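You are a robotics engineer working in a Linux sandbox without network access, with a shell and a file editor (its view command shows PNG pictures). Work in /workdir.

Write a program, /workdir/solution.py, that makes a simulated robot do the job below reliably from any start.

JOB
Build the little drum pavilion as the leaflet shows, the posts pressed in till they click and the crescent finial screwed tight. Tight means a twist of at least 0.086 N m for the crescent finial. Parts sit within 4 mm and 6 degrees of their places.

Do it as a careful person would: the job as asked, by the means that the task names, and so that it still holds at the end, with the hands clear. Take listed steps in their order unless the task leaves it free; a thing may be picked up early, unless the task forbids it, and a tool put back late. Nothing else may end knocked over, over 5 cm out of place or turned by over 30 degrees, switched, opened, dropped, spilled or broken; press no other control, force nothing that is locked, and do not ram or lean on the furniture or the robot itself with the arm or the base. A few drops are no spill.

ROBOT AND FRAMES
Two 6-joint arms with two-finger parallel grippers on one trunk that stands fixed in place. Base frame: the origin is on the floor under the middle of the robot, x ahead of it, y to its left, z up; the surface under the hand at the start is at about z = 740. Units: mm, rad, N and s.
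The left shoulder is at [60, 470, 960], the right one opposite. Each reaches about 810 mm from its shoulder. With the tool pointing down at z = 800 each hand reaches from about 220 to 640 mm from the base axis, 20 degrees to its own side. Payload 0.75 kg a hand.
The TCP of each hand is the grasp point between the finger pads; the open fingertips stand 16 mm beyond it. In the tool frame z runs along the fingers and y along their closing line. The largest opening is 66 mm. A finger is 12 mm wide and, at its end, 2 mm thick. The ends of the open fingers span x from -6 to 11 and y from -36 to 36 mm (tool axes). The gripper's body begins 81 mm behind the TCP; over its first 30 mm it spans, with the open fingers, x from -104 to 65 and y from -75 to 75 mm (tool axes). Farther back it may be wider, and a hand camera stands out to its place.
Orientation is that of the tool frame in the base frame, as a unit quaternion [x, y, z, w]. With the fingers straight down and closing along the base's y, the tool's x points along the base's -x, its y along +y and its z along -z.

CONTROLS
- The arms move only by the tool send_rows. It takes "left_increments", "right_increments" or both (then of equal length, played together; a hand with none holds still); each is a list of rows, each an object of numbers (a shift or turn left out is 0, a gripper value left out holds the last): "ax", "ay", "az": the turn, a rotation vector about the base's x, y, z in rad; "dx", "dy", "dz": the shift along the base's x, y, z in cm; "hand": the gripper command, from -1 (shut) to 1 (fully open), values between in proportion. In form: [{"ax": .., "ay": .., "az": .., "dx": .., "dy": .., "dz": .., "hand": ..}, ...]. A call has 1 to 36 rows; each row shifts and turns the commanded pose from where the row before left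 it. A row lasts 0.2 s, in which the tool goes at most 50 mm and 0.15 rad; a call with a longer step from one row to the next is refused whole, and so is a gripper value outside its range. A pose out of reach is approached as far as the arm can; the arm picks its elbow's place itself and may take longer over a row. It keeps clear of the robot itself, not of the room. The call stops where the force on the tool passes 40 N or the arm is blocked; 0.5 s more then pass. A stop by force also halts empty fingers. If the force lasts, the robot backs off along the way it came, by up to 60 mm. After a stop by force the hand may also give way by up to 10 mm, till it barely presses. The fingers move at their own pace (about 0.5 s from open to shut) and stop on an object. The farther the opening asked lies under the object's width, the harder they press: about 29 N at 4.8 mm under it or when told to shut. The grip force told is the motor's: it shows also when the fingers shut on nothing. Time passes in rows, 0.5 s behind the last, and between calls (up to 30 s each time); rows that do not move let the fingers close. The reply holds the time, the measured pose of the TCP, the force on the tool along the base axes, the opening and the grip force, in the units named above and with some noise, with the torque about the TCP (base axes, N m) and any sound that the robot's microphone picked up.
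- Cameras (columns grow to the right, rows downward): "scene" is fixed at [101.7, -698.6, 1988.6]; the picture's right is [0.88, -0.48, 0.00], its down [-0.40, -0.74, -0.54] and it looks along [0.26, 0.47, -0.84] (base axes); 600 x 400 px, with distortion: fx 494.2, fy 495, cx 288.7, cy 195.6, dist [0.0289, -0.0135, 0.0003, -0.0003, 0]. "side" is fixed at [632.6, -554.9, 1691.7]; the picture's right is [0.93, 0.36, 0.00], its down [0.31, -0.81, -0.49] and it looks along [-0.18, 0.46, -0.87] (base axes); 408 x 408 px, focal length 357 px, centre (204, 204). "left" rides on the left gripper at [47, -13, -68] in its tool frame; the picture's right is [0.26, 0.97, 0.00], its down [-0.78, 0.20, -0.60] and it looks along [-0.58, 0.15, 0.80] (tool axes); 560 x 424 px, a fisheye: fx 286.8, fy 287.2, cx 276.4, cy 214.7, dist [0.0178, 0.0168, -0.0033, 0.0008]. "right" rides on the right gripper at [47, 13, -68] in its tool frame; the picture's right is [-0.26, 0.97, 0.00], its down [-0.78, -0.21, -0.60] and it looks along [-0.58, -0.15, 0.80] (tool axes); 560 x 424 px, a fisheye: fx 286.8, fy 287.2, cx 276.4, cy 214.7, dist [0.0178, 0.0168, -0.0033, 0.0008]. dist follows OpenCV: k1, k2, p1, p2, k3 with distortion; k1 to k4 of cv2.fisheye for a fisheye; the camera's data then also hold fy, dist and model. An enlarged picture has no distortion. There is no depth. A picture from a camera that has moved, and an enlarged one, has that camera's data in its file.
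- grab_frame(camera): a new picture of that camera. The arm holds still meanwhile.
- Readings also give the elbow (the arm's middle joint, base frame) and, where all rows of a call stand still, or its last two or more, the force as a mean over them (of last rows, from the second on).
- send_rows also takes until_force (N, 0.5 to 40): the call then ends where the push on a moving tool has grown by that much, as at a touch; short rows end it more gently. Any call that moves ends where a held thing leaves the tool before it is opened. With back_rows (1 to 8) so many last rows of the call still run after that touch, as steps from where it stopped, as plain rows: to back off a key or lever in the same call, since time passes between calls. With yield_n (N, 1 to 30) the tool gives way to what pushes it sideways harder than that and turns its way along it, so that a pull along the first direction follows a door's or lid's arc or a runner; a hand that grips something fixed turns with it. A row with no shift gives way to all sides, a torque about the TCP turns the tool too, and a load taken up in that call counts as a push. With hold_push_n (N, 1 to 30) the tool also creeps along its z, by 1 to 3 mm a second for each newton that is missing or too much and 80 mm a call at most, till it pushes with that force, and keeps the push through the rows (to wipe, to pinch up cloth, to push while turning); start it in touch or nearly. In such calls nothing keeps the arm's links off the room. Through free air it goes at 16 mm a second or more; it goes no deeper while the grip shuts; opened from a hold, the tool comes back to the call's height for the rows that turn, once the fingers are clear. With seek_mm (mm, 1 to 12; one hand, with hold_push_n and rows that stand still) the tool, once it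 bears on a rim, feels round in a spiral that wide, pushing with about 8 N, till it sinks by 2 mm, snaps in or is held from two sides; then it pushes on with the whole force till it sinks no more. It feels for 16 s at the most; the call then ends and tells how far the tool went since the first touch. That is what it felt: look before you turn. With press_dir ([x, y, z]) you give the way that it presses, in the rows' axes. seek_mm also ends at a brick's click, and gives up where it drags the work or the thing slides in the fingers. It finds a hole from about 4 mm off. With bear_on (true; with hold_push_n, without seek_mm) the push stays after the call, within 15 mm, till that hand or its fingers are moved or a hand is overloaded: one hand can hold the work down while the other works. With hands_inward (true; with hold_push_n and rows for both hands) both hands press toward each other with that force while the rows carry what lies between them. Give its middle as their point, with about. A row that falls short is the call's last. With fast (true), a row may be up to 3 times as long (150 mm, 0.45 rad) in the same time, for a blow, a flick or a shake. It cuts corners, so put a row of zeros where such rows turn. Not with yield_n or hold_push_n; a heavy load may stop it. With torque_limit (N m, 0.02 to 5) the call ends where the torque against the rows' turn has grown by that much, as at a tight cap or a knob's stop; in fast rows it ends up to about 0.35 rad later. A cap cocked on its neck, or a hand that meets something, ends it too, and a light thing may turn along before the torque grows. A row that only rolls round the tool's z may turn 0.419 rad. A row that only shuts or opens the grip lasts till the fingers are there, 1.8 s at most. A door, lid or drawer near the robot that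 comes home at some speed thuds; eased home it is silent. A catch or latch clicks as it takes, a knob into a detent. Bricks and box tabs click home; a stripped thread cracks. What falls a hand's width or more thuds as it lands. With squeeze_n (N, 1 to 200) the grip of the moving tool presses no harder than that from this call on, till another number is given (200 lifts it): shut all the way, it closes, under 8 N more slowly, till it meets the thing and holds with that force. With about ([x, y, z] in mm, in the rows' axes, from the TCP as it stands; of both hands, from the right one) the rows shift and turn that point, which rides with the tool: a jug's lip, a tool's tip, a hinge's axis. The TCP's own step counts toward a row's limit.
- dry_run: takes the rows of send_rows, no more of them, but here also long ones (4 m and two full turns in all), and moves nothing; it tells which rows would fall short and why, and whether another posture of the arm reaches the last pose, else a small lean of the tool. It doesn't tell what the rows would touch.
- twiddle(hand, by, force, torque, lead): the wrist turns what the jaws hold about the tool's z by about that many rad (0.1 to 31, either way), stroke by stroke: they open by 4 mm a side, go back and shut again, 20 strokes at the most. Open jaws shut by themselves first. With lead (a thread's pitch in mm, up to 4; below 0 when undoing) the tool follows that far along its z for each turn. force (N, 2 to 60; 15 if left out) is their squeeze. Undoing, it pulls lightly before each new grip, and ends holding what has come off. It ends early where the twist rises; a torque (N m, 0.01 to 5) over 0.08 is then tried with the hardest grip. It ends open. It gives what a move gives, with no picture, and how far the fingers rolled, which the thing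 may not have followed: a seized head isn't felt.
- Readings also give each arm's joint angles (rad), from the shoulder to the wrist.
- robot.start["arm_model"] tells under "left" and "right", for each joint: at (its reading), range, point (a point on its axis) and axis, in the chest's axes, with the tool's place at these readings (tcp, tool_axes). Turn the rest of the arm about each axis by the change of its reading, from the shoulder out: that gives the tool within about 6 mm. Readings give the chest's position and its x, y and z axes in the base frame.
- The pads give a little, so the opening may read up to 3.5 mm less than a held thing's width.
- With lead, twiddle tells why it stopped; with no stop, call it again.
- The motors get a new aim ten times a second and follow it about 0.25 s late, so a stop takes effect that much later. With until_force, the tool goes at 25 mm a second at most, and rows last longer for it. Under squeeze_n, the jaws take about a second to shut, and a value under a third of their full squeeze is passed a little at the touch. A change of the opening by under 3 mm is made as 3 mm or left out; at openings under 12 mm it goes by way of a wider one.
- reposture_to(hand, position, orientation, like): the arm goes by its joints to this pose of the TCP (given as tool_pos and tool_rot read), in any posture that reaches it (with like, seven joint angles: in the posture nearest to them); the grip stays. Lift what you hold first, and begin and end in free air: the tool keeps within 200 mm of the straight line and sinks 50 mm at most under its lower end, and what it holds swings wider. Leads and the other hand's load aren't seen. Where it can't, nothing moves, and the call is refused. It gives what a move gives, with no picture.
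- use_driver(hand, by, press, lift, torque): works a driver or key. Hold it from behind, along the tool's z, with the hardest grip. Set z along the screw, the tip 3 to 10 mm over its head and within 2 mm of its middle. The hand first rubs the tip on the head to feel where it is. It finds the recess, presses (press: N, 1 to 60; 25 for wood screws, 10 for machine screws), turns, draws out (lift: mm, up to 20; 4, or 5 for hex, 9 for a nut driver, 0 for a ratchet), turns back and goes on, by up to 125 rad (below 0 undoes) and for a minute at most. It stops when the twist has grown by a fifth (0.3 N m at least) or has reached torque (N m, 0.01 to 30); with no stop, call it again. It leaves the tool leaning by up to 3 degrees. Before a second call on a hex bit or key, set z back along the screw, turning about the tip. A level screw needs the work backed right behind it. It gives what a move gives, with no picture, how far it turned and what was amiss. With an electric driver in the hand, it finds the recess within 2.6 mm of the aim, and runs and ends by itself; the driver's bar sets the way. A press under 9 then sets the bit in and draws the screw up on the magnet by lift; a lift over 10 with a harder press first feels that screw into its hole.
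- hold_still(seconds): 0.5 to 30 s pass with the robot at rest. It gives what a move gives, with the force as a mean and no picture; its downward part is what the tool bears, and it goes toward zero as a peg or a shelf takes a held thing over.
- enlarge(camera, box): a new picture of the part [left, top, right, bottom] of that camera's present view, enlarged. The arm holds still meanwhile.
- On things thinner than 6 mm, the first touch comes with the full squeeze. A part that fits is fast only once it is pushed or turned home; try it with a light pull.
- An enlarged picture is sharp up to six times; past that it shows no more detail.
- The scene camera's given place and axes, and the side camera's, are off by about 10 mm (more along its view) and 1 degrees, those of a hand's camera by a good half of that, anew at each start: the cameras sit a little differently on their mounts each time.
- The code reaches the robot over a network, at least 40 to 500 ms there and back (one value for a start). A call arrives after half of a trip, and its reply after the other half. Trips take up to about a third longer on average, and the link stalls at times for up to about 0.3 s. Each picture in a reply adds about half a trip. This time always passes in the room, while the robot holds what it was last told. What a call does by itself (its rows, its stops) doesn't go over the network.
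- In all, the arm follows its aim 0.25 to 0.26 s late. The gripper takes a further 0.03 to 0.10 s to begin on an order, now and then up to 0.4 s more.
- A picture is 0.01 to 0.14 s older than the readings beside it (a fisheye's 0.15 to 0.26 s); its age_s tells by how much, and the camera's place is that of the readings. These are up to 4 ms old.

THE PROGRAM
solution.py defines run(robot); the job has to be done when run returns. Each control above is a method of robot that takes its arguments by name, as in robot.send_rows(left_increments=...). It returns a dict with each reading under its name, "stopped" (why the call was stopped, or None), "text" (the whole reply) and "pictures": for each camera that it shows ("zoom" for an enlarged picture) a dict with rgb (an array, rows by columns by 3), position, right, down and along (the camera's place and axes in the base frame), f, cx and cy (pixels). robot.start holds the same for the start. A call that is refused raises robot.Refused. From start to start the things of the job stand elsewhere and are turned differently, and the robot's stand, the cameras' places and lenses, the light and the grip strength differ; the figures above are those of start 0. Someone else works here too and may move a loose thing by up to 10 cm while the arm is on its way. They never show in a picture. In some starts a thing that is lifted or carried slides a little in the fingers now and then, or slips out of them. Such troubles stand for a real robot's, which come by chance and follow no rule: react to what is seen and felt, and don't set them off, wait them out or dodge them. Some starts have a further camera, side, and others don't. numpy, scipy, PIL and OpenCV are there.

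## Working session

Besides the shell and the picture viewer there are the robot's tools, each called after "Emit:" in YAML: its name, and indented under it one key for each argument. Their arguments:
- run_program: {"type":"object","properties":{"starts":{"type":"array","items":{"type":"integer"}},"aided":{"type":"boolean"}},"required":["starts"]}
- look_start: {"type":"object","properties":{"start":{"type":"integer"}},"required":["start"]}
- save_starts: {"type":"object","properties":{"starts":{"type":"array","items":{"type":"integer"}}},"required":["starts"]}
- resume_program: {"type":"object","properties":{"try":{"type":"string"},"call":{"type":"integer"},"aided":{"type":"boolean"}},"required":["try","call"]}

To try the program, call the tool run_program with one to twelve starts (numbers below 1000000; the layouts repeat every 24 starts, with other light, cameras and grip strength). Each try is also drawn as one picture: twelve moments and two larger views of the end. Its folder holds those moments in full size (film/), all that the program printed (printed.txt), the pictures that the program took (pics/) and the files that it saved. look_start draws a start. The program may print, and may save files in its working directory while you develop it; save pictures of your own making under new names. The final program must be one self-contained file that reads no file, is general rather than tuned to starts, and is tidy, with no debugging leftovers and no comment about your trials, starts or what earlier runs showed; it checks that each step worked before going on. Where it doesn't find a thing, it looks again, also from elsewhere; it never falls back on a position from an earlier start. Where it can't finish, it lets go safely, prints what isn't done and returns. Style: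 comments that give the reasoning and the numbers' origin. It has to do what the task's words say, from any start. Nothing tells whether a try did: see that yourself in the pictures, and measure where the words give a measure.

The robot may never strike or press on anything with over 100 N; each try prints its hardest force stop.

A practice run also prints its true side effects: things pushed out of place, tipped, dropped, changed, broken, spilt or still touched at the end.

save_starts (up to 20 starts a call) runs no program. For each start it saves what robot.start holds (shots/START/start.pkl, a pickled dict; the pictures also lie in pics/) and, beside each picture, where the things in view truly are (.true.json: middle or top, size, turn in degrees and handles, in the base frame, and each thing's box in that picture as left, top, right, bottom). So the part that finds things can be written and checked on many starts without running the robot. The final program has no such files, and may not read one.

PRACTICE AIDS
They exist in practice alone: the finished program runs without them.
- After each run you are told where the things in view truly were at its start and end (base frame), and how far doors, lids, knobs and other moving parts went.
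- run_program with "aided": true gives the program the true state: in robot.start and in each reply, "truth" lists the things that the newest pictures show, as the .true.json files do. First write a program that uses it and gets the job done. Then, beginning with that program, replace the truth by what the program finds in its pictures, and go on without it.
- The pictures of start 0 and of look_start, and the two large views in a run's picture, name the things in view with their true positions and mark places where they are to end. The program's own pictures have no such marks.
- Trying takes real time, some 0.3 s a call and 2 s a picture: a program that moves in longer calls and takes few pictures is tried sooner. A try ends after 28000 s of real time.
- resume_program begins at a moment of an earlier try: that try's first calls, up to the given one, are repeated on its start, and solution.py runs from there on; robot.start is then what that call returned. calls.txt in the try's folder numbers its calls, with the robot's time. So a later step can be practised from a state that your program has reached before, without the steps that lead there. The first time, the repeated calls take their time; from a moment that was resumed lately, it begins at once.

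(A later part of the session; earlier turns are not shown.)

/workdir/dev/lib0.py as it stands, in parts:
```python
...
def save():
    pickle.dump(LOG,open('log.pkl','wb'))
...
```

```bash
cd /workdir && cat src/c_vision.py dev/base.py dev/mont.py dev/sel.py dev/a2.py dev/a4.py summ.py
```

```text
# ---------------------------------------------------------------------------
# Pictures, and the fitting of a shape's outline to their edges
# ---------------------------------------------------------------------------
# A tone weighs the logarithms of red, green and blue so that a thing scores higher than its
# surroundings. Only differences across an edge are used: exposure and colour cast cancel.
# The second number is the least difference that counts as an edge; the wood's grain stays under it.
TONES = {
    "dark": ((-0.5, -0.4, -0.1), 0.20),
    "green": ((-1.0, 1.0, 0.0), 0.14),
    "red": ((1.0, -1.2, 0.0), 0.16),
    "gold": ((0.6, 0.3, -1.0), 0.16),
    "any": (None, 0.07),
}
DIRECTIONS = 16


class Picture:
    def __init__(self, data, camera):
        self.camera, self.rgb = camera, np.ascontiguousarray(data["rgb"])
        self.size = np.array(self.rgb.shape[1::-1])
        self.focal = np.array([data["f"], data.get("fy", data["f"])], float)
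        self.centre = np.array([data["cx"], data["cy"]], float) - 0.5  # told from the corner of the first pixel
        self.model, self.dist = data.get("model"), np.array(data.get("dist", np.zeros(5)), float)
        self.told = np.eye(4)
        axes = np.array([data["right"], data["down"], data["along"]]).T
        self.told[:3, :3], self.told[:3, 3] = Rotation.from_matrix(axes).as_matrix(), data["position"]
        # The 12 grey levels keep the grain of nearly black pixels out of the logarithm.
        self.smooth = cv2.GaussianBlur(self.rgb.astype(np.float32), (0, 0), 0.8) + 12
        self.log = np.log(self.smooth)
        self.tables = {}

    def project(self, points):
        """Pixels of points that are given in the camera's frame."""
        side, depth = points[..., :2], points[..., 2:]
        if self.model == "fisheye":
            radius = norm(side, axis=-1, keepdims=True) + 1e-9
            angle = np.minimum(np.arctan2(radius, depth), 1.6)
            flat = side / radius * angle * np.polyval(np.r_[self.dist[::-1], 1], angle ** 2)
        else:
            flat = side / np.maximum(depth, 1e-3)
            if self.model:  # the tangential terms stay under 0.2 px
                flat = flat * np.polyval([*self.dist[[4, 1, 0]], 1], np.minimum((flat ** 2).sum(-1, keepdims=True), 1))
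        return self.centre + self.focal * flat

    def rays(self, pixels):
        """Unit rays in the camera's frame."""
        flat = (np.asarray(pixels, float) - self.centre) / self.focal
        seen = radius = norm(flat, axis=-1, keepdims=True) + 1e-9
        terms = np.r_[self.dist[::-1], 1] if self.model == "fisheye" else [*self.dist[[4, 1, 0]], 1]
        for _ in range(6):
            radius = seen / np.polyval(terms, radius ** 2)
        angle = radius if self.model == "fisheye" else np.arctan(radius)
        return np.concatenate([flat / seen * np.sin(angle), np.cos(angle)], -1)

    def shows(self, pixels, border=4):
        inside = ((pixels > border) & (pixels < self.size - 1 - border)).all(-1)
        if self.model == "fisheye":  # the lens leaves the corners black
            inside &= norm((pixels - self.centre) / self.focal, axis=-1) < 1.1
        return inside

    def sample(self, image, pixels):
        pixels = pixels.astype(np.float32)
        return cv2.remap(image, pixels[..., 0], pixels[..., 1], cv2.INTER_LINEAR, borderMode=cv2.BORDER_REPLICATE)

    def distances(self, tone):
        """For each outward direction, every pixel's distance to the next edge of that tone."""
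        if tone not in self.tables:
            weights, least = TONES[tone]
            # A step of height h, blurred as here, has a slope of about h / 3.2 a pixel; Sobel gives 8 times it.
            dx, dy = (cv2.Sobel(self.log, cv2.CV_32F, a, 1 - a) * (-0.4 / least) for a in (1, 0))
            if weights is None:
                best = np.argmax(dx ** 2 + dy ** 2, -1)[..., None]
                dx, dy = (np.take_along_axis(d, best, -1)[..., 0] for d in (dx, dy))
            else:
                dx, dy = dx @ np.float32(weights), dy @ np.float32(weights)
            rows, cols = np.nonzero(cv2.Canny(np.int16(dx * 100), np.int16(dy * 100), 80, 130, L2gradient=True))
            angle = np.arctan2(dy[rows, cols], dx[rows, cols])
            tables = []
            for k in range(DIRECTIONS // (2 if weights is None else 1)):
                along = np.cos(angle - k * 2 * np.pi / DIRECTIONS)
                alike = (np.abs(along) if weights is None else along) > np.cos(24 * DEG)
                free = np.ones(dx.shape, np.uint8)
                free[rows[alike], cols[alike]] = 0
                tables.append(cv2.distanceTransform(free, cv2.DIST_L2, 3))
            self.tables[tone] = np.array(tables)
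        return self.tables[tone]


class Outline:
    """Points on a shape's visible outline in one picture, for its pose in the camera's frame."""

    def __init__(self, picture, shape, pose, screens=(), count=260, border=4):
        eye = inv(pose)[:3, 3]
        pieces = [piece for piece in shape.solids + shape.rims if piece.tone]
        edges = [piece.outline(eye) for piece in pieces]
        owner = np.repeat(np.arange(len(pieces)), [len(e) for e in edges])
        edges = np.vstack(edges)
        along = edges[:, 1] - edges[:, 0]
        # About one point for each pixel at first; they are thinned out once the hidden ones are gone.
        length = np.cumsum(norm(unit(edges[:, 1] - eye) - unit(edges[:, 0] - eye), axis=1)) * picture.focal[0]
        marks = np.arange(0, length[-1], max(1.5, length[-1] / 3000))
        index = np.searchsorted(length, marks)
        share = (length[index] - marks) / (np.diff(length, prepend=0)[index] + 1e-9)
        points, along, owner = edges[index, 1] - share[:, None] * along[index], along[index], owner[index]
        keep = np.nonzero(picture.shows(picture.project(apply(pose, points)), border))[0]
        keep = keep[::len(keep) // (2 * count) + 1]
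        self.expected = len(keep)
        for solid in shape.solids:
            entry = solid.entry(eye, points[keep], -0.05)
            hidden = entry < 0.999
            if solid.tone:  # an outline before a piece of the same stuff hardly shows
                alike = np.array([isinstance(p, Solid) and p is not solid and p.tone == solid.tone for p in pieces])
                hidden |= alike[owner[keep]] & np.isfinite(solid.entry(eye, points[keep], 0.1))
            keep = keep[~hidden]
        for screen, place, margin in screens:
            local = inv(place) @ pose
            for solid in screen.solids:
                keep = keep[solid.entry(apply(local, eye), apply(local, points[keep]), margin) > 0.999]
        keep = keep[::len(keep) // count + 1]
        self.points, owner = points[keep], owner[keep]
        self.tones = np.array([piece.tone for piece in pieces])[owner]
        outward = unit(np.cross(along[keep], self.points - eye))
        middles = np.array([piece.middle for piece in pieces])[owner]
        outward *= np.sign(((self.points - middles) * outward).sum(1))[:, None]
        self.pixels = picture.project(apply(pose, self.points))
        tangent = unit(picture.project(apply(pose, self.points + 0.05 * unit(along[keep]))) - self.pixels)
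        self.normals = tangent[:, ::-1] * (1, -1)
        beyond = picture.project(apply(pose, self.points + 0.05 * outward)) - self.pixels
        self.normals *= np.sign((self.normals * beyond).sum(1))[:, None]
        self.scale = picture.focal[0] / norm(self.points - eye, axis=1)  # pixels for each mm
        self.picture, self.pose = picture, pose

    def slopes(self):
        """How the pixels move with a nudge of the pose: points x 2 x 6."""
        steps = np.diag([1e-4] * 3 + [1e-2] * 3)
        moved = [self.picture.project(apply(self.pose @ nudge(step), self.points)) for step in steps]
        return np.stack([(pixels - self.pixels) / step.sum() for pixels, step in zip(moved, steps)], -1)

    def misses(self, pixels):
        """Distances to the next fitting edge, for many trial outlines at once."""
        width, height = self.picture.size
        cols, rows = np.rint(pixels[..., 0]).astype(int), np.rint(pixels[..., 1]).astype(int)
        spots = rows.clip(0, height - 1) * width + cols.clip(0, width - 1)
        heading = np.rint(np.arctan2(self.normals[:, 1], self.normals[:, 0]) * DIRECTIONS / (2 * np.pi)).astype(int)
        result = np.empty(spots.shape, np.float32)
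        for tone in set(self.tones):
            tables, mine = self.picture.distances(tone), self.tones == tone
            result[..., mine] = tables.ravel()[spots[..., mine] + heading[mine] % len(tables) * width * height]
        return result

    def offsets(self, reach):
        """How far outward of each point the best edge lies, finer than a pixel (nan: there is none)."""
        steps = np.arange(-reach - 3, reach + 4)
        line = self.pixels[:, None] + steps[:, None] * self.normals[:, None]
        beside = (self.normals[:, ::-1] * (1, -1))[:, None]
        colour = sum(self.picture.sample(self.picture.smooth, line + k * beside) for k in (-1, 0, 1)) / 3
        drop = np.log(colour[:, :-4] / colour[:, 4:])
        strength = np.empty(drop.shape[:2])
        for tone in set(self.tones):
            (weights, least), mine = TONES[tone], self.tones == tone
            strength[mine] = (np.abs(drop[mine]).max(-1) if weights is None else drop[mine] @ weights) / least
        # The edge is placed by the plain colours, as their logarithm would draw it toward the dark side.
        slope = norm(colour[:, 1:-3] - colour[:, 3:-1], axis=-1)
        before, here, after = slope[:, :-2], slope[:, 1:-1], slope[:, 2:]
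        peak = (here >= before) & (here > after) & (strength[:, 1:-1] > 0.8)
        place = steps[3:-3] + 0.5 * (after - before) / np.maximum(2 * here - before - after, 1e-6)
        merit = np.where(peak, np.minimum(strength[:, 1:-1], 4) / (1 + (2 * steps[3:-3] / reach) ** 2), 0)
        best = merit.argmax(1)
        each = np.arange(len(best))
        return np.where(merit[each, best] > 0, place[each, best], np.nan)


def search(outline, covariance):
    """The nudge, within the covariance, that lays the outline on most edges: a shrinking random search."""
    slopes = outline.slopes() @ np.linalg.cholesky(covariance + 1e-12 * np.eye(6))
    _, sizes, axes = np.linalg.svd(slopes.reshape(-1, 6), full_matrices=False)
    sizes = sizes / np.sqrt(len(slopes))  # pixels for one standard deviation along each axis
    if sizes[0] < 1.2:
        return np.zeros(6)
    slopes = (slopes @ axes.T).reshape(-1, 6).astype(np.float32)
    dice = np.random.default_rng(0)
    trials = dice.normal(size=(2500, 6)) * np.where(sizes > sizes[0] / 4, 1.25, 0.6)
    reach = max(sizes[0] / 2, 3)
    while True:
        pixels = outline.pixels.astype(np.float32) + (np.float32(trials) @ slopes.T).reshape(len(trials), -1, 2)
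        cost = np.minimum(outline.misses(pixels) / reach, 1).mean(1) + 0.005 * (trials ** 2).sum(1)
        best = trials[np.argsort(cost)[:40]]
        if reach < 2.5:
            return np.linalg.cholesky(covariance + 1e-12 * np.eye(6)) @ axes.T @ best[0]
        reach *= 0.7
        scatter = np.minimum(0.4 * reach / (sizes + 1e-9), 0.6) * dice.uniform(0.3, 1.3, (600, 1))
        trials = np.vstack([best, best[(40 * dice.random(600) ** 2).astype(int)] + dice.normal(size=(600, 6)) * scatter])


class Fit:
    """A shape's pose in a camera's frame, fitted from a guess and the guess's covariance.

    support is the share of the outline that lies on edges. weight and pull tell what the picture
    alone says of a nudge d of the fitted pose: its cost is d.weight.d / 2 - pull.d.
    """

    def __init__(self, picture, shape, guess, covariance, screens=()):
        self.pose, self.support, self.count = guess, 0.0, 0
        self.outline = Outline(picture, shape, guess, screens, count=150)
        if len(self.outline.points) < 15:
            return
        self.pose = guess @ nudge(search(self.outline, covariance))
        prior = inv(covariance + 1e-12 * np.eye(6))
        for reach in (5, 3, 2):
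            self.outline = outline = Outline(picture, shape, self.pose, screens)
            offsets = outline.offsets(reach) if len(outline.points) else np.zeros(0)
            found = np.isfinite(offsets)
            if found.sum() < 12:
                self.support = 0.0
                return
            slopes = np.einsum("ni,nij->nj", outline.normals, outline.slopes())[found]
            # An edge is good to half a pixel and the shapes to 0.12 mm; neighbours err alike,
            # so a whole outline counts as about 30 separate measurements.
            error = np.hypot(0.5, 0.12 * outline.scale[found])
            offsets, step, moved = offsets[found], np.zeros(6), six(inv(guess) @ self.pose)
            for slack in (reach, reach / 2, 1, 1):
                rest = offsets - slopes @ step
                trust = min(1, 30 / len(found)) / error ** 2 / (1 + (rest / (1.5 * slack * error)) ** 2) ** 2
                self.weight = (slopes.T * trust) @ slopes
                step = np.linalg.solve(self.weight + prior, (slopes.T * trust) @ offsets - prior @ moved)
            rest = offsets - slopes @ step
            self.pose, self.pull = self.pose @ nudge(step), (slopes.T * trust) @ rest
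            self.count = int((np.abs(rest) < 2.2 * error).sum())
            self.support = self.count / len(found)
        moved = six(inv(guess) @ self.pose)
        self.surprise = np.sqrt(moved @ prior @ moved)
import sys,glob,pickle,json,time
sys.path.insert(0,'/workdir/dev')
from mont import mont
for _f in sorted(glob.glob('/workdir/src/[a-y]_*.py')): exec(compile(open(_f).read(),_f,'exec'))
np.set_printoptions(suppress=True,linewidth=220,precision=2)
cv2.setNumThreads(1)
import geo
def sixd(T): x=six(T); x[:3]/=DEG; return x
def load(run): return pickle.load(open(f'/workdir/runs/{run}/log.pkl','rb'))
def draw(pic,outs,im=None,k=1):
    im=(pic.rgb if im is None else im).copy()
    if k!=1: im=cv2.resize(im,None,fx=k,fy=k,interpolation=cv2.INTER_CUBIC)
    for o,c in outs:
        for u in o.pixels: cv2.circle(im,tuple(int(v) for v in np.rint(((u+.5)*k-.5)*16)),12,c,-1,cv2.LINE_AA,4)
    return im
def truths(L):
    out={}
    for t in L[0][2]['truth']: out.setdefault(t['name'].split()[-1],[]).append(t)
    return out
def tpose(t,z=None): return at(t['centre'][0],t['centre'][1],t['foot_top_z'][0] if z is None else z,t['yaw']*DEG)
def adj(T):
    R,p=T[:3,:3],T[:3,3]; A=np.zeros((6,6)); A[:3,:3]=A[3:,3:]=R; A[3:,:3]=np.cross(np.eye(3),p)@R; return A
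def refine(shape_fn,p0,views,fixed=(),rounds=3,sig=3.,verbose=True):
    """views: [picture,guess,cov,screens,pose]; joint fit of the shape's numbers"""
    p=dict(p0); names=[k for k in p if k not in fixed]
    from scipy.spatial import cKDTree
    for it in range(rounds):
        sh=shape_fn(**p); alt=[shape_fn(**dict(p,**{k:p[k]+.15})) for k in names]
        A=np.eye(len(names))/sig**2; b=np.array([p0[k]-p[k] for k in names])/sig**2; sup=[]
        for v in views:
            pic,guess,cov,scr=v[:4]
            f=Fit(pic,sh,guess,cov,scr); sup.append(f.support); v[4:]=[f]
            if f.support<.25: continue
            o=Outline(pic,sh,f.pose,scr,count=600); off=o.offsets(7 if it==0 else 3); ok=np.isfinite(off)
            J=np.einsum('ni,nij->nj',o.normals,o.slopes()); K=[]
            for a in alt:
                o2=Outline(pic,a,f.pose,(),count=3000,border=-20); d,i=cKDTree(o2.points).query(o.points)
                K.append(((o2.pixels[i]-o.pixels)*o2.normals[i]).sum(1)/.15*((o2.normals[i]*o.normals).sum(1)>.995))
            J=np.c_[J,np.array(K).T][ok]; off=off[ok]; w=1/(1+(off/(3 if it==0 else 1))**2)**2*4*.2
            H=(J.T*w)@J; g=(J.T*w)@off; H[:6,:6]+=inv(cov); g[:6]-=inv(cov)@six(inv(guess)@f.pose)
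            S=H[6:,:6]@inv(H[:6,:6]); A+=H[6:,6:]-S@H[:6,6:]; b+=g[6:]-S@g[:6]
        d=np.linalg.solve(A,b)
        for k,x in zip(names,d): p[k]+=x
    if verbose: print(' '.join('%s=%.2f(%.2f)'%(k,p[k],s) for k,s in zip(names,np.sqrt(np.diag(inv(A))))),'support',np.array(sup))
    return p
import sys
from PIL import Image, ImageDraw
def mont(fs,out,cols=3,scale=1.0,labels=None):
    ims=[Image.open(f).convert('RGB') if isinstance(f,str) else Image.fromarray(f) for f in fs]
    if scale!=1: ims=[i.resize((int(i.width*scale),int(i.height*scale)),Image.LANCZOS) for i in ims]
    w=max(i.width for i in ims); h=max(i.height for i in ims)
    cols=min(cols,len(ims))
    M=Image.new('RGB',(w*cols,h*((len(ims)+cols-1)//cols)))
    for i,im in enumerate(ims):
        lab=labels[i] if labels else (fs[i].split('/')[-1] if isinstance(fs[i],str) else str(i))
        dr=ImageDraw.Draw(im); dr.rectangle([0,0,6*len(lab)+4,12],fill=(0,0,0)); dr.text((2,0),lab,fill=(255,255,0))
        M.paste(im,((i%cols)*w,(i//cols)*h))
    M.save(out)
if __name__=='__main__':
    mont(sys.argv[4:],sys.argv[1],int(sys.argv[2]),float(sys.argv[3]))
import sys,pickle; sys.path.insert(0,'dev')
from mont import mont
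run,out,cols,scale=sys.argv[1:5]
L=[e[3] for e in pickle.load(open(f'runs/{run}/log.pkl','rb')) if e[0]=='pic']
sel=[p for p in L if (p['box'] is not None and p['tag'] in sys.argv[5:]) or str(p['n']) in sys.argv[5:]]
mont([p['rgb'] for p in sel],out,int(cols),float(scale),[f"{p['n']} {p['tag']}" for p in sel])
exec(open('/workdir/dev/base.py').read())
def base(L=220,W=144,px=75,py=36,pr=5,bx=98,by=60,br=3.6,sx=23,sw=12,sl=56,qy=59,ql=82,qw=4.5):
    rims=[Rim(circle(pr,0,a*px,b*py),'dark') for a in(1,-1) for b in(1,-1)]+[Rim(circle(br,0,a*bx,-by),'dark') for a in(1,-1)]
    rims+=[Rim(rectangle(sw,sl,0,a*sx),'dark') for a in(1,-1)]+[Rim(rectangle(ql,qw,0,0,-qy),'dark'),Rim(rectangle(L,W,0),'any')]
    return Shape([block(L,W,-14,0),block(226,150,-26,-14)],rims)
if __name__=='__main__':
  views=[];meta=[]
  for run in('003_start2','004_start2','004_start9'):
    L=load(run); B=tpose(truths(L)['base'][0],766)
    for e in L:
        if e[0]=='pic' and e[3]['tag'] in('base','cal'):
            pic=Picture(e[3],e[1]); T=geo.toolT(e[2],e[1]); A=adj(inv(B)@T)
            if e[3]['box'] is None: g=inv(pic.told)@B; cov=A@spread(2.5,5)@A.T
            else: g=f.pose; cov=spread(.5,1.5)
            t=time.time(); f=Fit(pic,base(),g,cov); dt=time.time()-t
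            views.append([pic,f.pose,spread(1,3),()]); meta.append((run,e))
  print(dt)
  import inspect
  p=refine(base,{k:v.default for k,v in inspect.signature(base).parameters.items()},[v for v,m in zip(views,meta) if m[1][3]['box'] is not None],fixed=('px',))
  p2=refine(base,p,[v for v,m in zip(views,meta) if m[1][3]['box'] is None],fixed=('px',),rounds=1)
  pickle.dump([(m[0],m[1][1],m[1][2],v[0].told,v[4].pose,v[4].support,m[1][3]['box'],m[1][3].get('cmd')) for v,m in zip(views,meta)],open('tmp/basefits.pkl','wb'))
  print(np.array([sixd(views[i][4].pose@inv(views[i-1][4].pose)) for i in range(len(views)) if meta[i][1][3]['box'] is not None]).T)
  mont([draw(v[0],[(v[4].outline,(0,255,0))]) for v in views[11:17]],'tmp/a.png',3,.7)
exec(open('/workdir/dev/base.py').read())
def fingers(o,xa=-4.,xb=4.,ya=0.,yb=2.,Xa=-20.,Xb=22.,Ya=0.,Yb=20.,yc=1.5,Yc=15.,zt=16.):
    S=[]
    for s in(1,-1):
        P=[(xa,ya,zt),(xb,ya,zt),(xa,yc,zt),(xb,yb,zt),(Xa,Ya,-40),(Xb,Ya,-40),(Xa,Yc,-40),(Xb,Yb,-40)]
        P=np.array(P); P[4:]=P[:4]+(P[4:]-P[:4])*1.45
        S.append(Solid([(x,s*(o/2+y),z) for x,y,z in P],'dark'))
    return Shape(S)
M={}
for h in('left','right'):
    A=[]
    for s in range(20):
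        st=pickle.load(open(f'shots/{s}/start.pkl','rb')); A.append(six(inv(geo.toolT(st,h))@geo.camT(st['pictures'][h])))
    M[h]=nudge(np.mean(A,0))
    if __name__=='__main__': print(h,np.round(np.mean(A,0),4).tolist(),np.std(A,0),M[h][:3,:3].T.round(4).tolist())
if __name__=='__main__':
  L=load('004_start2'); ims=[]
  for e in L:
    if e[0]=='pic' and e[3]['tag']=='fing' and e[1]=='right' and e[2]['right_opening']>30:
        pic=Picture(e[3],e[1]); g=inv(M['right']@frame(np.array([.42,.29,.2])*DEG,(0,1.8,1.95)))
        ims.append(draw(pic,[(Outline(pic,fingers(e[2]['right_opening']),g),(0,255,0))],im=np.uint8(255*(pic.rgb/255)**.6)))
  mont(ims,'tmp/a.png',2,1)
import json,glob,pickle,sys,numpy as np
def truth(s):
    th={}
    for f in glob.glob(f'/workdir/shots/{s}/pics/*.true.json'):
        for t in json.load(open(f))['things']:
            th[(t['name'],tuple(t['centre']))]=t
    out={}
    for k in sorted(th): out.setdefault(k[0],[]).append(th[k])
    return out
if __name__=='__main__':
  for s in sorted(int(x.split('/')[1]) for x in glob.glob('shots/*')):
    T=truth(s)
    st=pickle.load(open(f'shots/{s}/start.pkl','rb'))
    def f(n):
        return ' '.join('(%d,%d,%d y%d%s)'%(*t['centre'],t['yaw'],' T%d'%t['tilt'] if t['tilt'] else '') for t in T.get(n,[]))
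    b=T['drum stand base'][0]['centre']
    print(s,'side' if 'side' in st['pictures'] else '    ','base',f('drum stand base'),'dL %d dR %d'%(np.hypot(b[0]-60,b[1]-470),np.hypot(b[0]-60,b[1]+470)),'plq',f('front plaque'),'drum',f('little drum'),'\n      roof',f('little roof'),'dome',f('little dome'),'fin',f('crescent finial'),'beams',f('roof beam'))
    p=T['front plaque'][0]; a=np.radians(p['yaw']+90); R=np.array([[np.cos(a),np.sin(a)],[-np.sin(a),np.cos(a)]])
    if len(sys.argv)>1: print('      ',sorted(tuple(int(v) for v in np.round(R@(np.array(t['centre'][:2])-p['centre'][:2]))) for n in('dark post','drum cradle','drum beater') for t in T[n]), {tuple(t['size']) for v in T.values() for t in v})
```

```bash
cd /workdir && cat dev/geo.py dev/lib1.py dev/e2.py dev/e3.py; python3 summ.py
```

```text
import numpy as np, cv2, pickle, json, glob
from scipy.spatial.transform import Rotation
from scipy.optimize import least_squares
np.set_printoptions(suppress=True,linewidth=200,precision=2)
DEG=np.pi/180
def frame(turn=(0,0,0),shift=(0,0,0)):
    T=np.eye(4); T[:3,:3]=cv2.Rodrigues(np.array(turn,float))[0]; T[:3,3]=shift; return T
def six(T): return np.r_[Rotation.from_matrix(T[:3,:3]).as_rotvec(),T[:3,3]]
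def F6(x): return frame(x[:3],x[3:6])
def sixd(T): x=six(T); x[:3]/=DEG; return x
inv=np.linalg.inv
def ap(T,X): return np.asarray(X)@T[:3,:3].T+T[:3,3]
def camT(p):
    T=np.eye(4); T[:3,:3]=Rotation.from_matrix(np.array([p['right'],p['down'],p['along']]).T).as_matrix(); T[:3,3]=p['position']; return T
def project(p,X):
    x,y,z=X[...,0],X[...,1],X[...,2]
    if p.get('model')=='fisheye':
        r=np.hypot(x,y)+1e-9; th=np.arctan2(r,z); k=p['dist']; s=th*(1+k[0]*th**2+k[1]*th**4+k[2]*th**6+k[3]*th**8)/r
        a,b=x*s,y*s
    else:
        a,b=x/z,y/z
        if p.get('model')=='radial':
            k=p['dist']; r2=a*a+b*b; s=1+k[0]*r2+k[1]*r2**2+k[4]*r2**3
            a,b=a*s+2*k[2]*a*b+k[3]*(r2+2*a*a),b*s+k[2]*(r2+2*b*b)+2*k[3]*a*b
    return np.stack([p['cx']+p['f']*a,p['cy']+p.get('fy',p['f'])*b],-1)
def toolT(r,h):
    T=np.eye(4); T[:3,:3]=Rotation.from_quat(r[h+'_tool_rot']).as_matrix(); T[:3,3]=r[h+'_tool_pos']; return T
def joints(r,h): return np.delete(np.array(r[h+'_joint angles']),2)
def fk(h,q,all=False):
    s=1 if h=='left' else -1
    Ts=[]
    T=frame((0,0,-s*q[0]),(60,470*s,960)); Ts.append(T)
    T=T@frame((0,q[1],0)); Ts.append(T)
    T=T@frame((0,q[2]-np.pi/2,0),(59.55,0,300)); Ts.append(T)
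    T=T@frame((-s*q[3],0,0),(200,0,0)); Ts.append(T)
    T=T@frame((0,q[4],0),(100,0,0)); Ts.append(T)
    T=T@frame((-s*q[5],0,0),(199.75,0,0))@frame((0,np.pi/2,0)); Ts.append(T)
    return Ts if all else T
LO=np.array([-3.054,-1.815,.035,-3.054,-1.832,-3.054]); HI=np.array([3.054,1.2217,3.106,3.054,2.199,3.054])
def ik(h,T):
    s=1 if h=='left' else -1
    w=T[:3,3]-199.75*T[:3,2]-(60,470*s,960); r=np.hypot(w[0],w[1]); d=np.linalg.norm(w)
    a,b,off=np.hypot(59.55,300),300,np.arctan2(59.55,300)
    if d>a+b-1: return None
    q=np.zeros(6); q[0]=-s*np.arctan2(w[1],w[0])
    q[1]=np.arctan2(r,w[2])-np.arccos((a*a+d*d-b*b)/(2*a*d))-off
    q[2]=np.pi-np.arccos((a*a+b*b-d*d)/(2*a*b))+off
    M=fk(h,q,True)[2][:3,:3].T@T[:3,:3]@frame((0,-np.pi/2,0))[:3,:3]
    q[4]=np.arccos(np.clip(M[0,0],-1,1)); q[3]=-s*np.arctan2(M[1,0],-M[2,0]); q[5]=-s*np.arctan2(M[0,1],M[0,2])
    return q if (q>LO).all() and (q<HI).all() else None
def aimT(p,head,tilt,roll=0): return frame((0,0,head*DEG),p)@frame((0,np.pi-tilt*DEG,0))@frame((0,0,roll*DEG))
import time
LOG=[]
class Dev:
    def __init__(s,robot):
        s.robot=robot; s.r=robot.start
        s.q={h:ik(h,toolT(s.r,h)) for h in('left','right')}
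        LOG.append(('start',None,dict(robot.start),None)); s.n=0
    def path(s,h,qs,tag='',hand=None,**k):
        rows=[]; A=fk(h,s.q[h])
        for q in qs:
            B=fk(h,q); rows.append(dict(zip(('dx','dy','dz','ax','ay','az'),map(float,[*(B[:3,3]-A[:3,3])/10,*six(B@inv(A))[:3]])))); A=B
            if hand is not None: rows[-1]['hand']=hand
        for i in range(0,len(rows),36):
            s.r=s.robot.send_rows(**{h+'_increments':rows[i:i+36]},**k); s.n+=1
        s.q[h]=np.array(qs[-1]); LOG.append((tag,h,dict(s.r),s.q[h]))
        T=toolT(s.r,h)
        print(s.n,tag,h,'t%.1f'%s.r['clock'],T[:3,3],'err',T[:3,3]-A[:3,3],'F',s.r[h+'_force'],'M',s.r[h+'_moment'],'o',s.r[h+'_opening'],s.r[h+'_gripper_force'],s.r['stopped'] or '',[l for l in s.r['text'].split('\n') if not l.startswith(('left','right','chest','clock'))])
    def go(s,h,T,tag='go',line=False,step=35,**k):
        q=ik(h,T)
        if q is None: print('no ik',tag); return False
        A=fk(h,s.q[h]); n=int(max(np.abs(q-s.q[h]).sum()/.14,np.linalg.norm(T[:3,3]-A[:3,3])/step))+1
        if line:
            w=six(T@inv(A))[:3]; qs=[]
            for t in np.arange(1,n+1)/n:
                B=frame(w*t)@A; B[:3,3]=A[:3,3]*(1-t)+t*T[:3,3]; qs.append(ik(h,B))
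        else:
            n=int(n*1.3)+1
            qs=[s.q[h]+(q-s.q[h])*t for t in np.arange(1,n+1)/n]
        s.path(h,qs,tag,**k); return True
    def hand(s,h,mm,**k): s.path(h,[s.q[h]],'hand',hand=mm/33-1,**k)
    def pic(s,cam,box=None,tag=''):
        r=s.robot.enlarge(camera=cam,box=[float(x) for x in box]) if box is not None else s.robot.grab_frame(camera=cam); s.n+=1
        p=list(r['pictures'].values())[0]
        LOG.append(('pic',cam,dict(s.r),dict(p,box=box,tag=tag,truth=r.get('truth'),n=s.n,cmd=dict(s.q))))
        return p
    def zoom(s,cam,p,X,half,tag=''):
        u,v=project(p,ap(inv(camT(p)),np.array(X,float))); H,W=p['rgb'].shape[:2]; half=int(min(half,H/2))
        u=int(np.clip(u,half,W-half)); v=int(np.clip(v,half,H-half))
        return s.pic(cam,[u-half,v-half,u+half,v+half],tag)
    def things(s):
        out={}
        for t in s.robot.start['truth']: out.setdefault(t['name'].split()[-1],[]).append(t)
        return out
def run(robot):
    try: main(Dev(robot))
    finally: pickle.dump(LOG,open('log.pkl','wb'))
def heading(h,p): return np.arctan2(p[1]-(470 if h=='left' else -470),p[0]-60)/DEG
def viewpose(h,X,dh,tilt,roll,dist,zmin=850):
    sg=1 if h=='left' else -1
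    T=aimT((0,0,0),heading(h,X)+dh,tilt,roll)
    look=T[:3,:3]@np.array([-.35,.12*sg,.93])
    while True:
        T[:3,3]=X-look*dist-T[:3,:3]@np.array([47,-13*sg,-68])
        if T[2,3]>=zmin: return T,dist
        dist+=5
def main(d):
    t0=time.time()
    th=d.things(); C=lambda n,i=0:np.array(th[n][i]['centre'])
    park={'left':aimT((280,400,1050),-20,0),'right':aimT((280,-400,1050),20,0)}
    d.go('right',park['right'])
    def view(h,n,i,dh,tilt,roll,dist,size,zmin=850):
        X=C(n,i); T,dist=viewpose(h,X,dh,tilt,roll,dist,zmin)
        if d.go(h,T,n):
            p=d.pic(h,tag=n)
            if size: d.zoom(h,p,X,287*size/dist+22,n)
    for h in('left','right'):
        for a in[(0,0,0,260),(0,15,0,200),(0,35,0,220),(-40,30,0,220),(40,30,0,220),(0,10,90,240),(0,10,-90,240),(0,10,160,260),(0,5,0,400)]:
            view(h,'base',0,*a,125,900 if abs(a[2])>0 or a[1]==0 else 870)
        if h=='left':
            view(h,'post',1,0,25,0,260,75,940)
            view(h,'post',1,0,50,0,190,70,880)
            view(h,'cradle',1,-40,40,0,150,45,870)
            view(h,'cradle',1,30,30,0,150,45,870)
            view(h,'beater',1,0,45,0,150,40,860)
            view(h,'plaque',0,20,35,0,150,45,850)
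            view(h,'drum',0,0,0,0,170,55,870)
            view(h,'drum',0,-30,25,0,170,55,870)
            view(h,'cradle',1,0,0,0,400,170,940)
            for roll in(0,90,-90):
                X=np.array([330,60,1000]); d.go(h,aimT(X,-60,0,roll))
                for cam in('scene','side'): d.zoom(cam,d.robot.start['pictures'][cam],X+[0,0,90],85,'hand')
                if roll==0: d.go('right',aimT((250,-220,1120),60,50))
                p=d.pic('right',tag='hand'); d.zoom('right',p,X+[0,0,90],130,'hand'); d.zoom('right',p,X+[0,0,30],65,'hand')
            d.go('right',park['right'])
        else:
            view(h,'roof',0,0,0,0,330,150,900)
            view(h,'roof',0,0,45,0,200,110,870)
            view(h,'dome',0,0,20,0,150,22,850)
            view(h,'dome',0,0,50,0,150,22,840)
            view(h,'finial',0,0,50,0,150,20,840)
            view(h,'finial',0,-50,45,0,150,20,850)
            view(h,'finial',0,0,5,0,150,20,850)
            view(h,'beam',1,0,0,0,200,100,850)
            view(h,'beam',1,30,30,0,200,100,850)
        d.go(h,aimT((450,0,1020),heading(h,(450,0))*.4,45))
        for o in(66,40,20,0):
            d.hand(h,o); d.pic(h,tag='fing'); d.pic(h,[150,100,410,360],'fing')
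        d.go(h,park[h],hand=1)
    print('real',time.time()-t0)
import sys
def main(d):
    sys.stdout=open('out.txt','w',buffering=1)
    np.set_printoptions(formatter={'float':lambda x:'%5.1f'%x})
    robot=d.robot; h='left'
    other=lambda r:[l for l in r['text'].split('\n') if not l.startswith(('left_','right_','chest','clock','left joints'))]
    T=aimT((430,110,900),-44,25)
    def repost(T):
        d.r=robot.reposture_to(hand=h,position=list(map(float,T[:3,3])),orientation=list(map(float,Rotation.from_matrix(T[:3,:3]).as_quat()))); d.q[h]=ik(h,T); show('repost')
    def show(tag):
        q=ik(h,toolT(d.r,h)); print(tag,'t',d.r['clock'],'e',(q-d.q[h])*1e3,'q',(q-q0)*1e3,'p',toolT(d.r,h)[:3,3]-fk(h,q0)[:3,3],'F',np.array(d.r[h+'_force']),d.r['stopped'] or '',other(d.r) or '')
    def path(qs,tag,**k):
        so=sys.stdout; sys.stdout=open('/dev/null','w'); d.path(h,qs,**k); sys.stdout=so; show(tag)
    def line(T,n,tag,**k):
        A=fk(h,d.q[h]); w=six(T@inv(A))[:3]; qs=[]
        for t in np.arange(1,n+1)/n:
            B=frame(w*t)@A; B[:3,3]=A[:3,3]*(1-t)+t*T[:3,3]; qs.append(ik(h,B))
        path(qs,tag,**k)
    q0=ik(h,T); repost(T)
    th=d.things(); b=th['base'][0]; B=frame((0,0,b['yaw']*DEG),(*b['centre'][:2],766))
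    P=ap(B,[-50,15,0]); hd=heading(h,P)
    T=aimT(P+[0,0,50],hd,20); q0=ik(h,T); line(T,8,'above',hand=-1)
    for z in(25,15,5,-5,-15,-25,-40): line(aimT(P+[0,0,z],hd,20),3,'z%d'%z)
    d.pic(h,tag='press')
    line(aimT(P+[-60,30,-40],hd,20),10,'drag'); print([t for t in d.pic(h,tag='press') and LOG[-1][3]['truth'] if 'base' in t['name']])
    line(aimT(P+[-30,15,80],hd,20),10,'up'); repost(aimT(P+[-30,15,100],hd,20))
0 side base (420,-99,753 y165) dL 673 dR 516 plq (414,120,768 y-80) drum (419,442,767 y17 T103) 
      roof (567,-380,794 y-90) dome (429,-242,758 y-168 T19) fin (452,-392,765 y115) beams (352,-380,754 y-90) (404,-380,754 y-90)
1 side base (527,86,753 y8) dL 604 dR 726 plq (469,339,768 y-90) drum (428,468,774 y-106) 
      roof (619,-303,794 y-89) dome (554,-81,761 y-95) fin (528,-201,765 y166) beams (428,-195,754 y-91) (480,-196,754 y-91)
2 side base (443,46,753 y-11) dL 571 dR 642 plq (359,243,768 y-94) drum (371,362,774 y-94) 
      roof (562,-260,794 y-94) dome (455,-202,761 y-94) fin (448,-302,765 y86) beams (353,-217,754 y-107) (399,-249,754 y-94)
3 side base (409,27,753 y94) dL 563 dR 607 plq (407,234,768 y-87) drum (373,405,774 y148) 
      roof (565,-276,794 y-90) dome (455,-226,761 y-90) fin (452,-313,765 y-142) beams (337,-198,754 y-110) (402,-276,754 y-90)
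4 side base (444,25,753 y24) dL 587 dR 626 plq (357,231,768 y-87) drum (401,391,775 y96 T23) 
      roof (509,-360,794 y86) dome (410,-185,761 y-129) fin (411,-344,765 y-140) beams (297,-328,754 y-94) (352,-277,754 y-93)
5 side base (392,-109,753 y71) dL 667 dR 490 plq (376,144,768 y-88) drum (376,264,774 y-88) 
      roof (567,-380,794 y-90) dome (457,-330,761 y-90) fin (445,-412,765 y-89) beams (331,-393,754 y-64) (404,-380,754 y-90)
6 side base (484,83,753 y16) dL 574 dR 696 plq (416,321,768 y-82) drum (404,441,774 y-82) 
      roof (561,-193,794 y-92) dome (462,-85,761 y-69) fin (456,-226,765 y-4) beams (359,-184,754 y81) (398,-188,754 y-92)
7 side base (539,-31,753 y19) dL 693 dR 649 plq (432,191,768 y-90) drum (453,368,775 y-155 T1) 
      roof (617,-330,794 y-90) dome (430,-196,759 y110 T26) fin (508,-316,765 y-173) beams (402,-330,754 y-90) (454,-330,754 y-90)
8 side base (390,-5,753 y-18) dL 578 dR 570 plq (351,239,768 y-89) drum (316,403,774 y23) 
      roof (518,-273,794 y-89) dome (418,-236,761 y6) fin (404,-297,765 y45) beams (303,-277,754 y-89) (355,-276,754 y-89)
9 side base (488,-42,753 y-91) dL 667 dR 605 plq (420,189,768 y-87) drum (419,309,774 y-87) 
      roof (567,-331,794 y-88) dome (449,-220,761 y-47) fin (458,-348,765 y-13) beams (355,-251,754 y94) (404,-335,754 y-88)
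10 side base (471,-38,753 y155) dL 653 dR 596 plq (369,195,768 y-94) drum (367,369,774 y12) 
      roof (555,-335,794 y-93) dome (367,-192,759 y11 T24) fin (436,-307,765 y-164) beams (340,-325,754 y-93) (392,-327,754 y-93)
11 side base (445,-46,753 y146) dL 643 dR 572 plq (345,185,768 y-89) drum (330,368,774 y-140) 
      roof (504,-335,794 y-88) dome (393,-289,761 y-88) fin (393,-330,765 y1) beams (286,-317,754 y100) (342,-341,754 y-88)
12 side base (495,55,753 y-146) dL 601 dR 681 plq (360,275,768 y-88) drum (345,440,774 y19) 
      roof (555,-221,794 y-90) dome (453,-182,761 y17) fin (463,-261,765 y144) beams (340,-223,754 y-90) (392,-223,754 y-90)
13 side base (438,12,753 y142) dL 593 dR 612 plq (370,228,768 y-87) drum (313,380,774 y51) 
      roof (512,-271,794 y-91) dome (403,-220,761 y-91) fin (396,-280,765 y-129) beams (297,-268,754 y-91) (349,-269,754 y-91)
14 side base (445,-69,753 y-156) dL 662 dR 555 plq (392,197,768 y-94) drum (340,143,774 y89) 
      roof (554,-329,794 y-90) dome (444,-278,761 y-90) fin (431,-362,765 y-56) beams (321,-425,754 y-95) (391,-328,754 y-90)
15 side base (447,15,753 y-90) dL 597 dR 620 plq (390,232,768 y-87) drum (329,368,774 y111) 
      roof (558,-282,794 y-89) dome (447,-235,761 y-89) fin (455,-290,765 y-65) beams (343,-287,754 y-89) (395,-286,754 y-89)
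16 side base (442,62,753 y-102) dL 558 dR 654 plq (335,326,768 y-100) drum (304,422,774 y-98) 
      roof (560,-314,792 y84 T4) dome (403,-114,761 y-80) fin (407,-280,765 y90) beams (302,-230,754 y-90) (354,-230,754 y-90)
17 side base (418,-82,753 y-98) dL 657 dR 527 plq (403,137,768 y-89) drum (405,258,774 y-89) 
      roof (563,-391,794 y-95) dome (419,-243,758 y161 T23) fin (459,-355,765 y-124) beams (348,-339,754 y91) (394,-401,754 y-103)
18 side base (491,0,753 y-103) dL 637 dR 637 plq (455,226,768 y-88) drum (456,346,774 y-88) 
      roof (632,-292,794 y78) dome (497,-201,761 y-22) fin (501,-292,765 y-90) beams (390,-287,754 y-92) (442,-289,754 y-92)
19 side base (496,74,753 y156) dL 588 dR 697 plq (466,281,768 y-85) drum (436,460,774 y-22) 
      roof (606,-208,794 y-95) dome (506,-128,761 y17) fin (492,-248,765 y85) beams (392,-188,754 y-95) (444,-193,754 y-95)
```

View /workdir/start0/pics/000_scene.png

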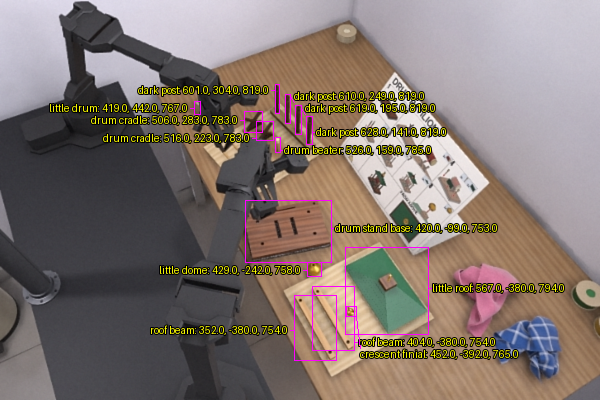

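```bash
cd /workdir && ls runs/002_start1 runs/002_start1/pics | head -50; python3 dev/sel.py 004_start2 tmp/a.png 4 0.7 post cradle beater plaque drum; python3 dev/sel.py 004_start2 tmp/b.png 4 0.7 roof dome finial; ls pics tmp
```

```text
runs/002_start1:
calls.txt
film
film.png
pics
printed.txt
solution.py

runs/002_start1/pics:
000_left.json
000_left.png
000_right.json
000_right.png
000_scene.json
000_scene.png
000_side.json
000_side.png
001_zoom.json
001_zoom.png
002_zoom.json
002_zoom.png
003_zoom.json
003_zoom.png
004_zoom.json
004_zoom.png
005_zoom.json
005_zoom.png
006_zoom.json
006_zoom.png
007_zoom.json
007_zoom.png
008_zoom.json
008_zoom.png
009_zoom.json
009_zoom.png
011_left.json
011_left.png
012_zoom.json
012_zoom.png
014_zoom.json
014_zoom.png
pics:

tmp:
a.png
b.png
basefits.pkl
c.png
scene0.png
scene1.png
```

View /workdir/tmp/a.png

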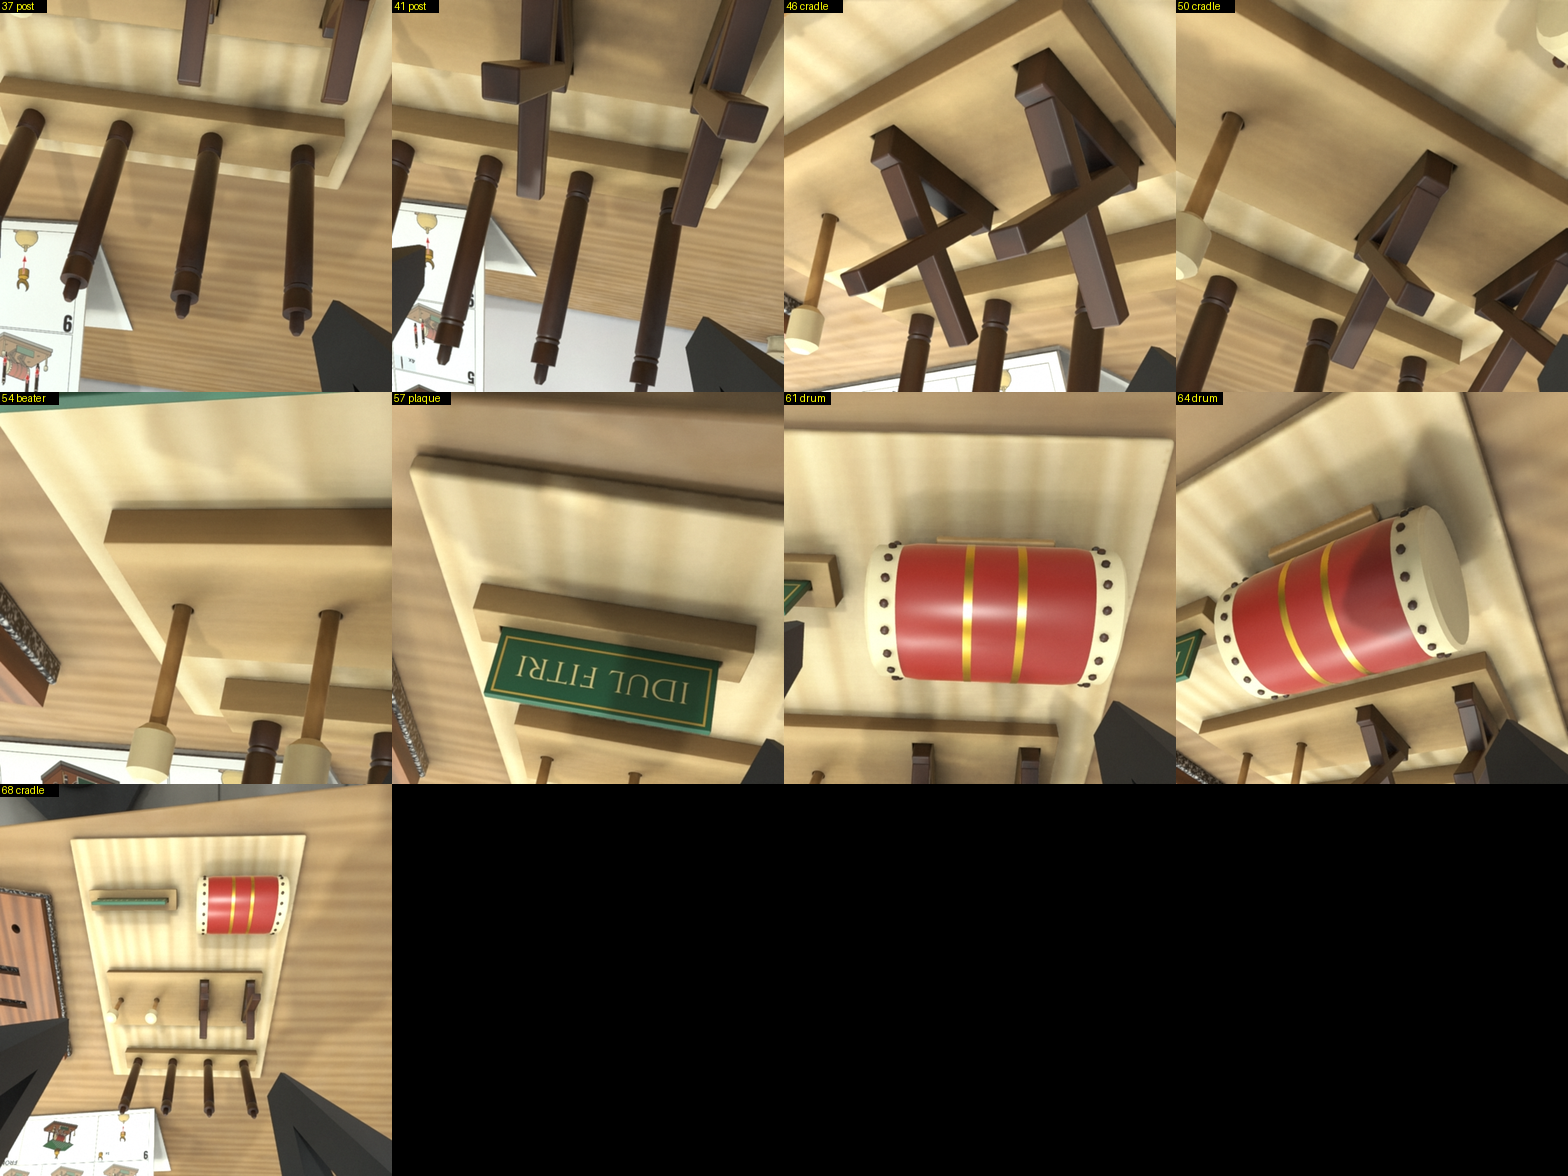

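View /workdir/tmp/b.png

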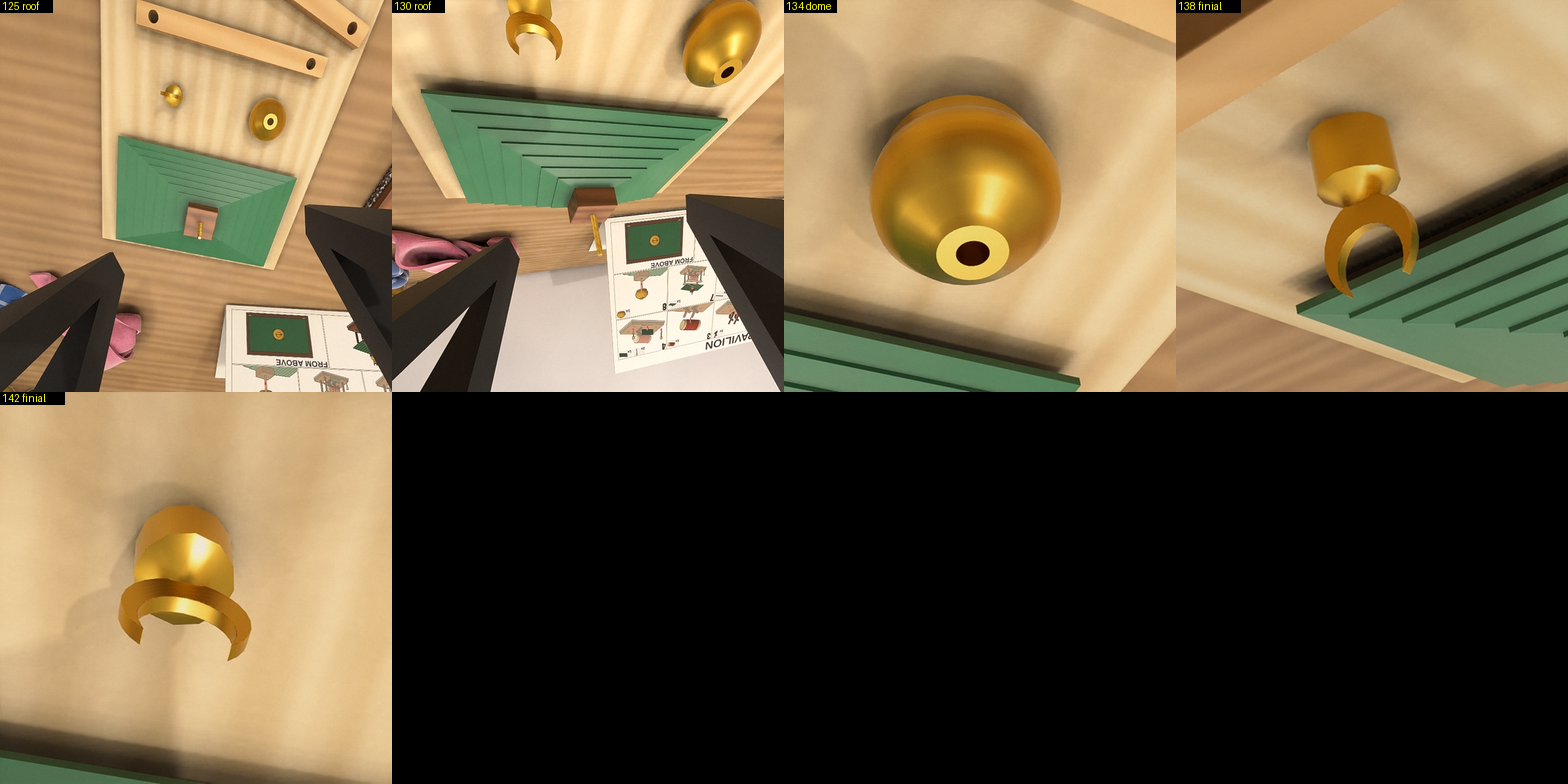

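```bash
cd /workdir && python3 -c "
from PIL import Image
ims=[Image.open('runs/002_start1/pics/%s_zoom.png'%n).rotate(180) for n in('012','014')]
M=Image.new('RGB',(1680,840))
for i,im in enumerate(ims): M.paste(im.resize((840,840),Image.LANCZOS),(840*i,0))
M.save('tmp/a.png')"
```

```text
(no output)
```

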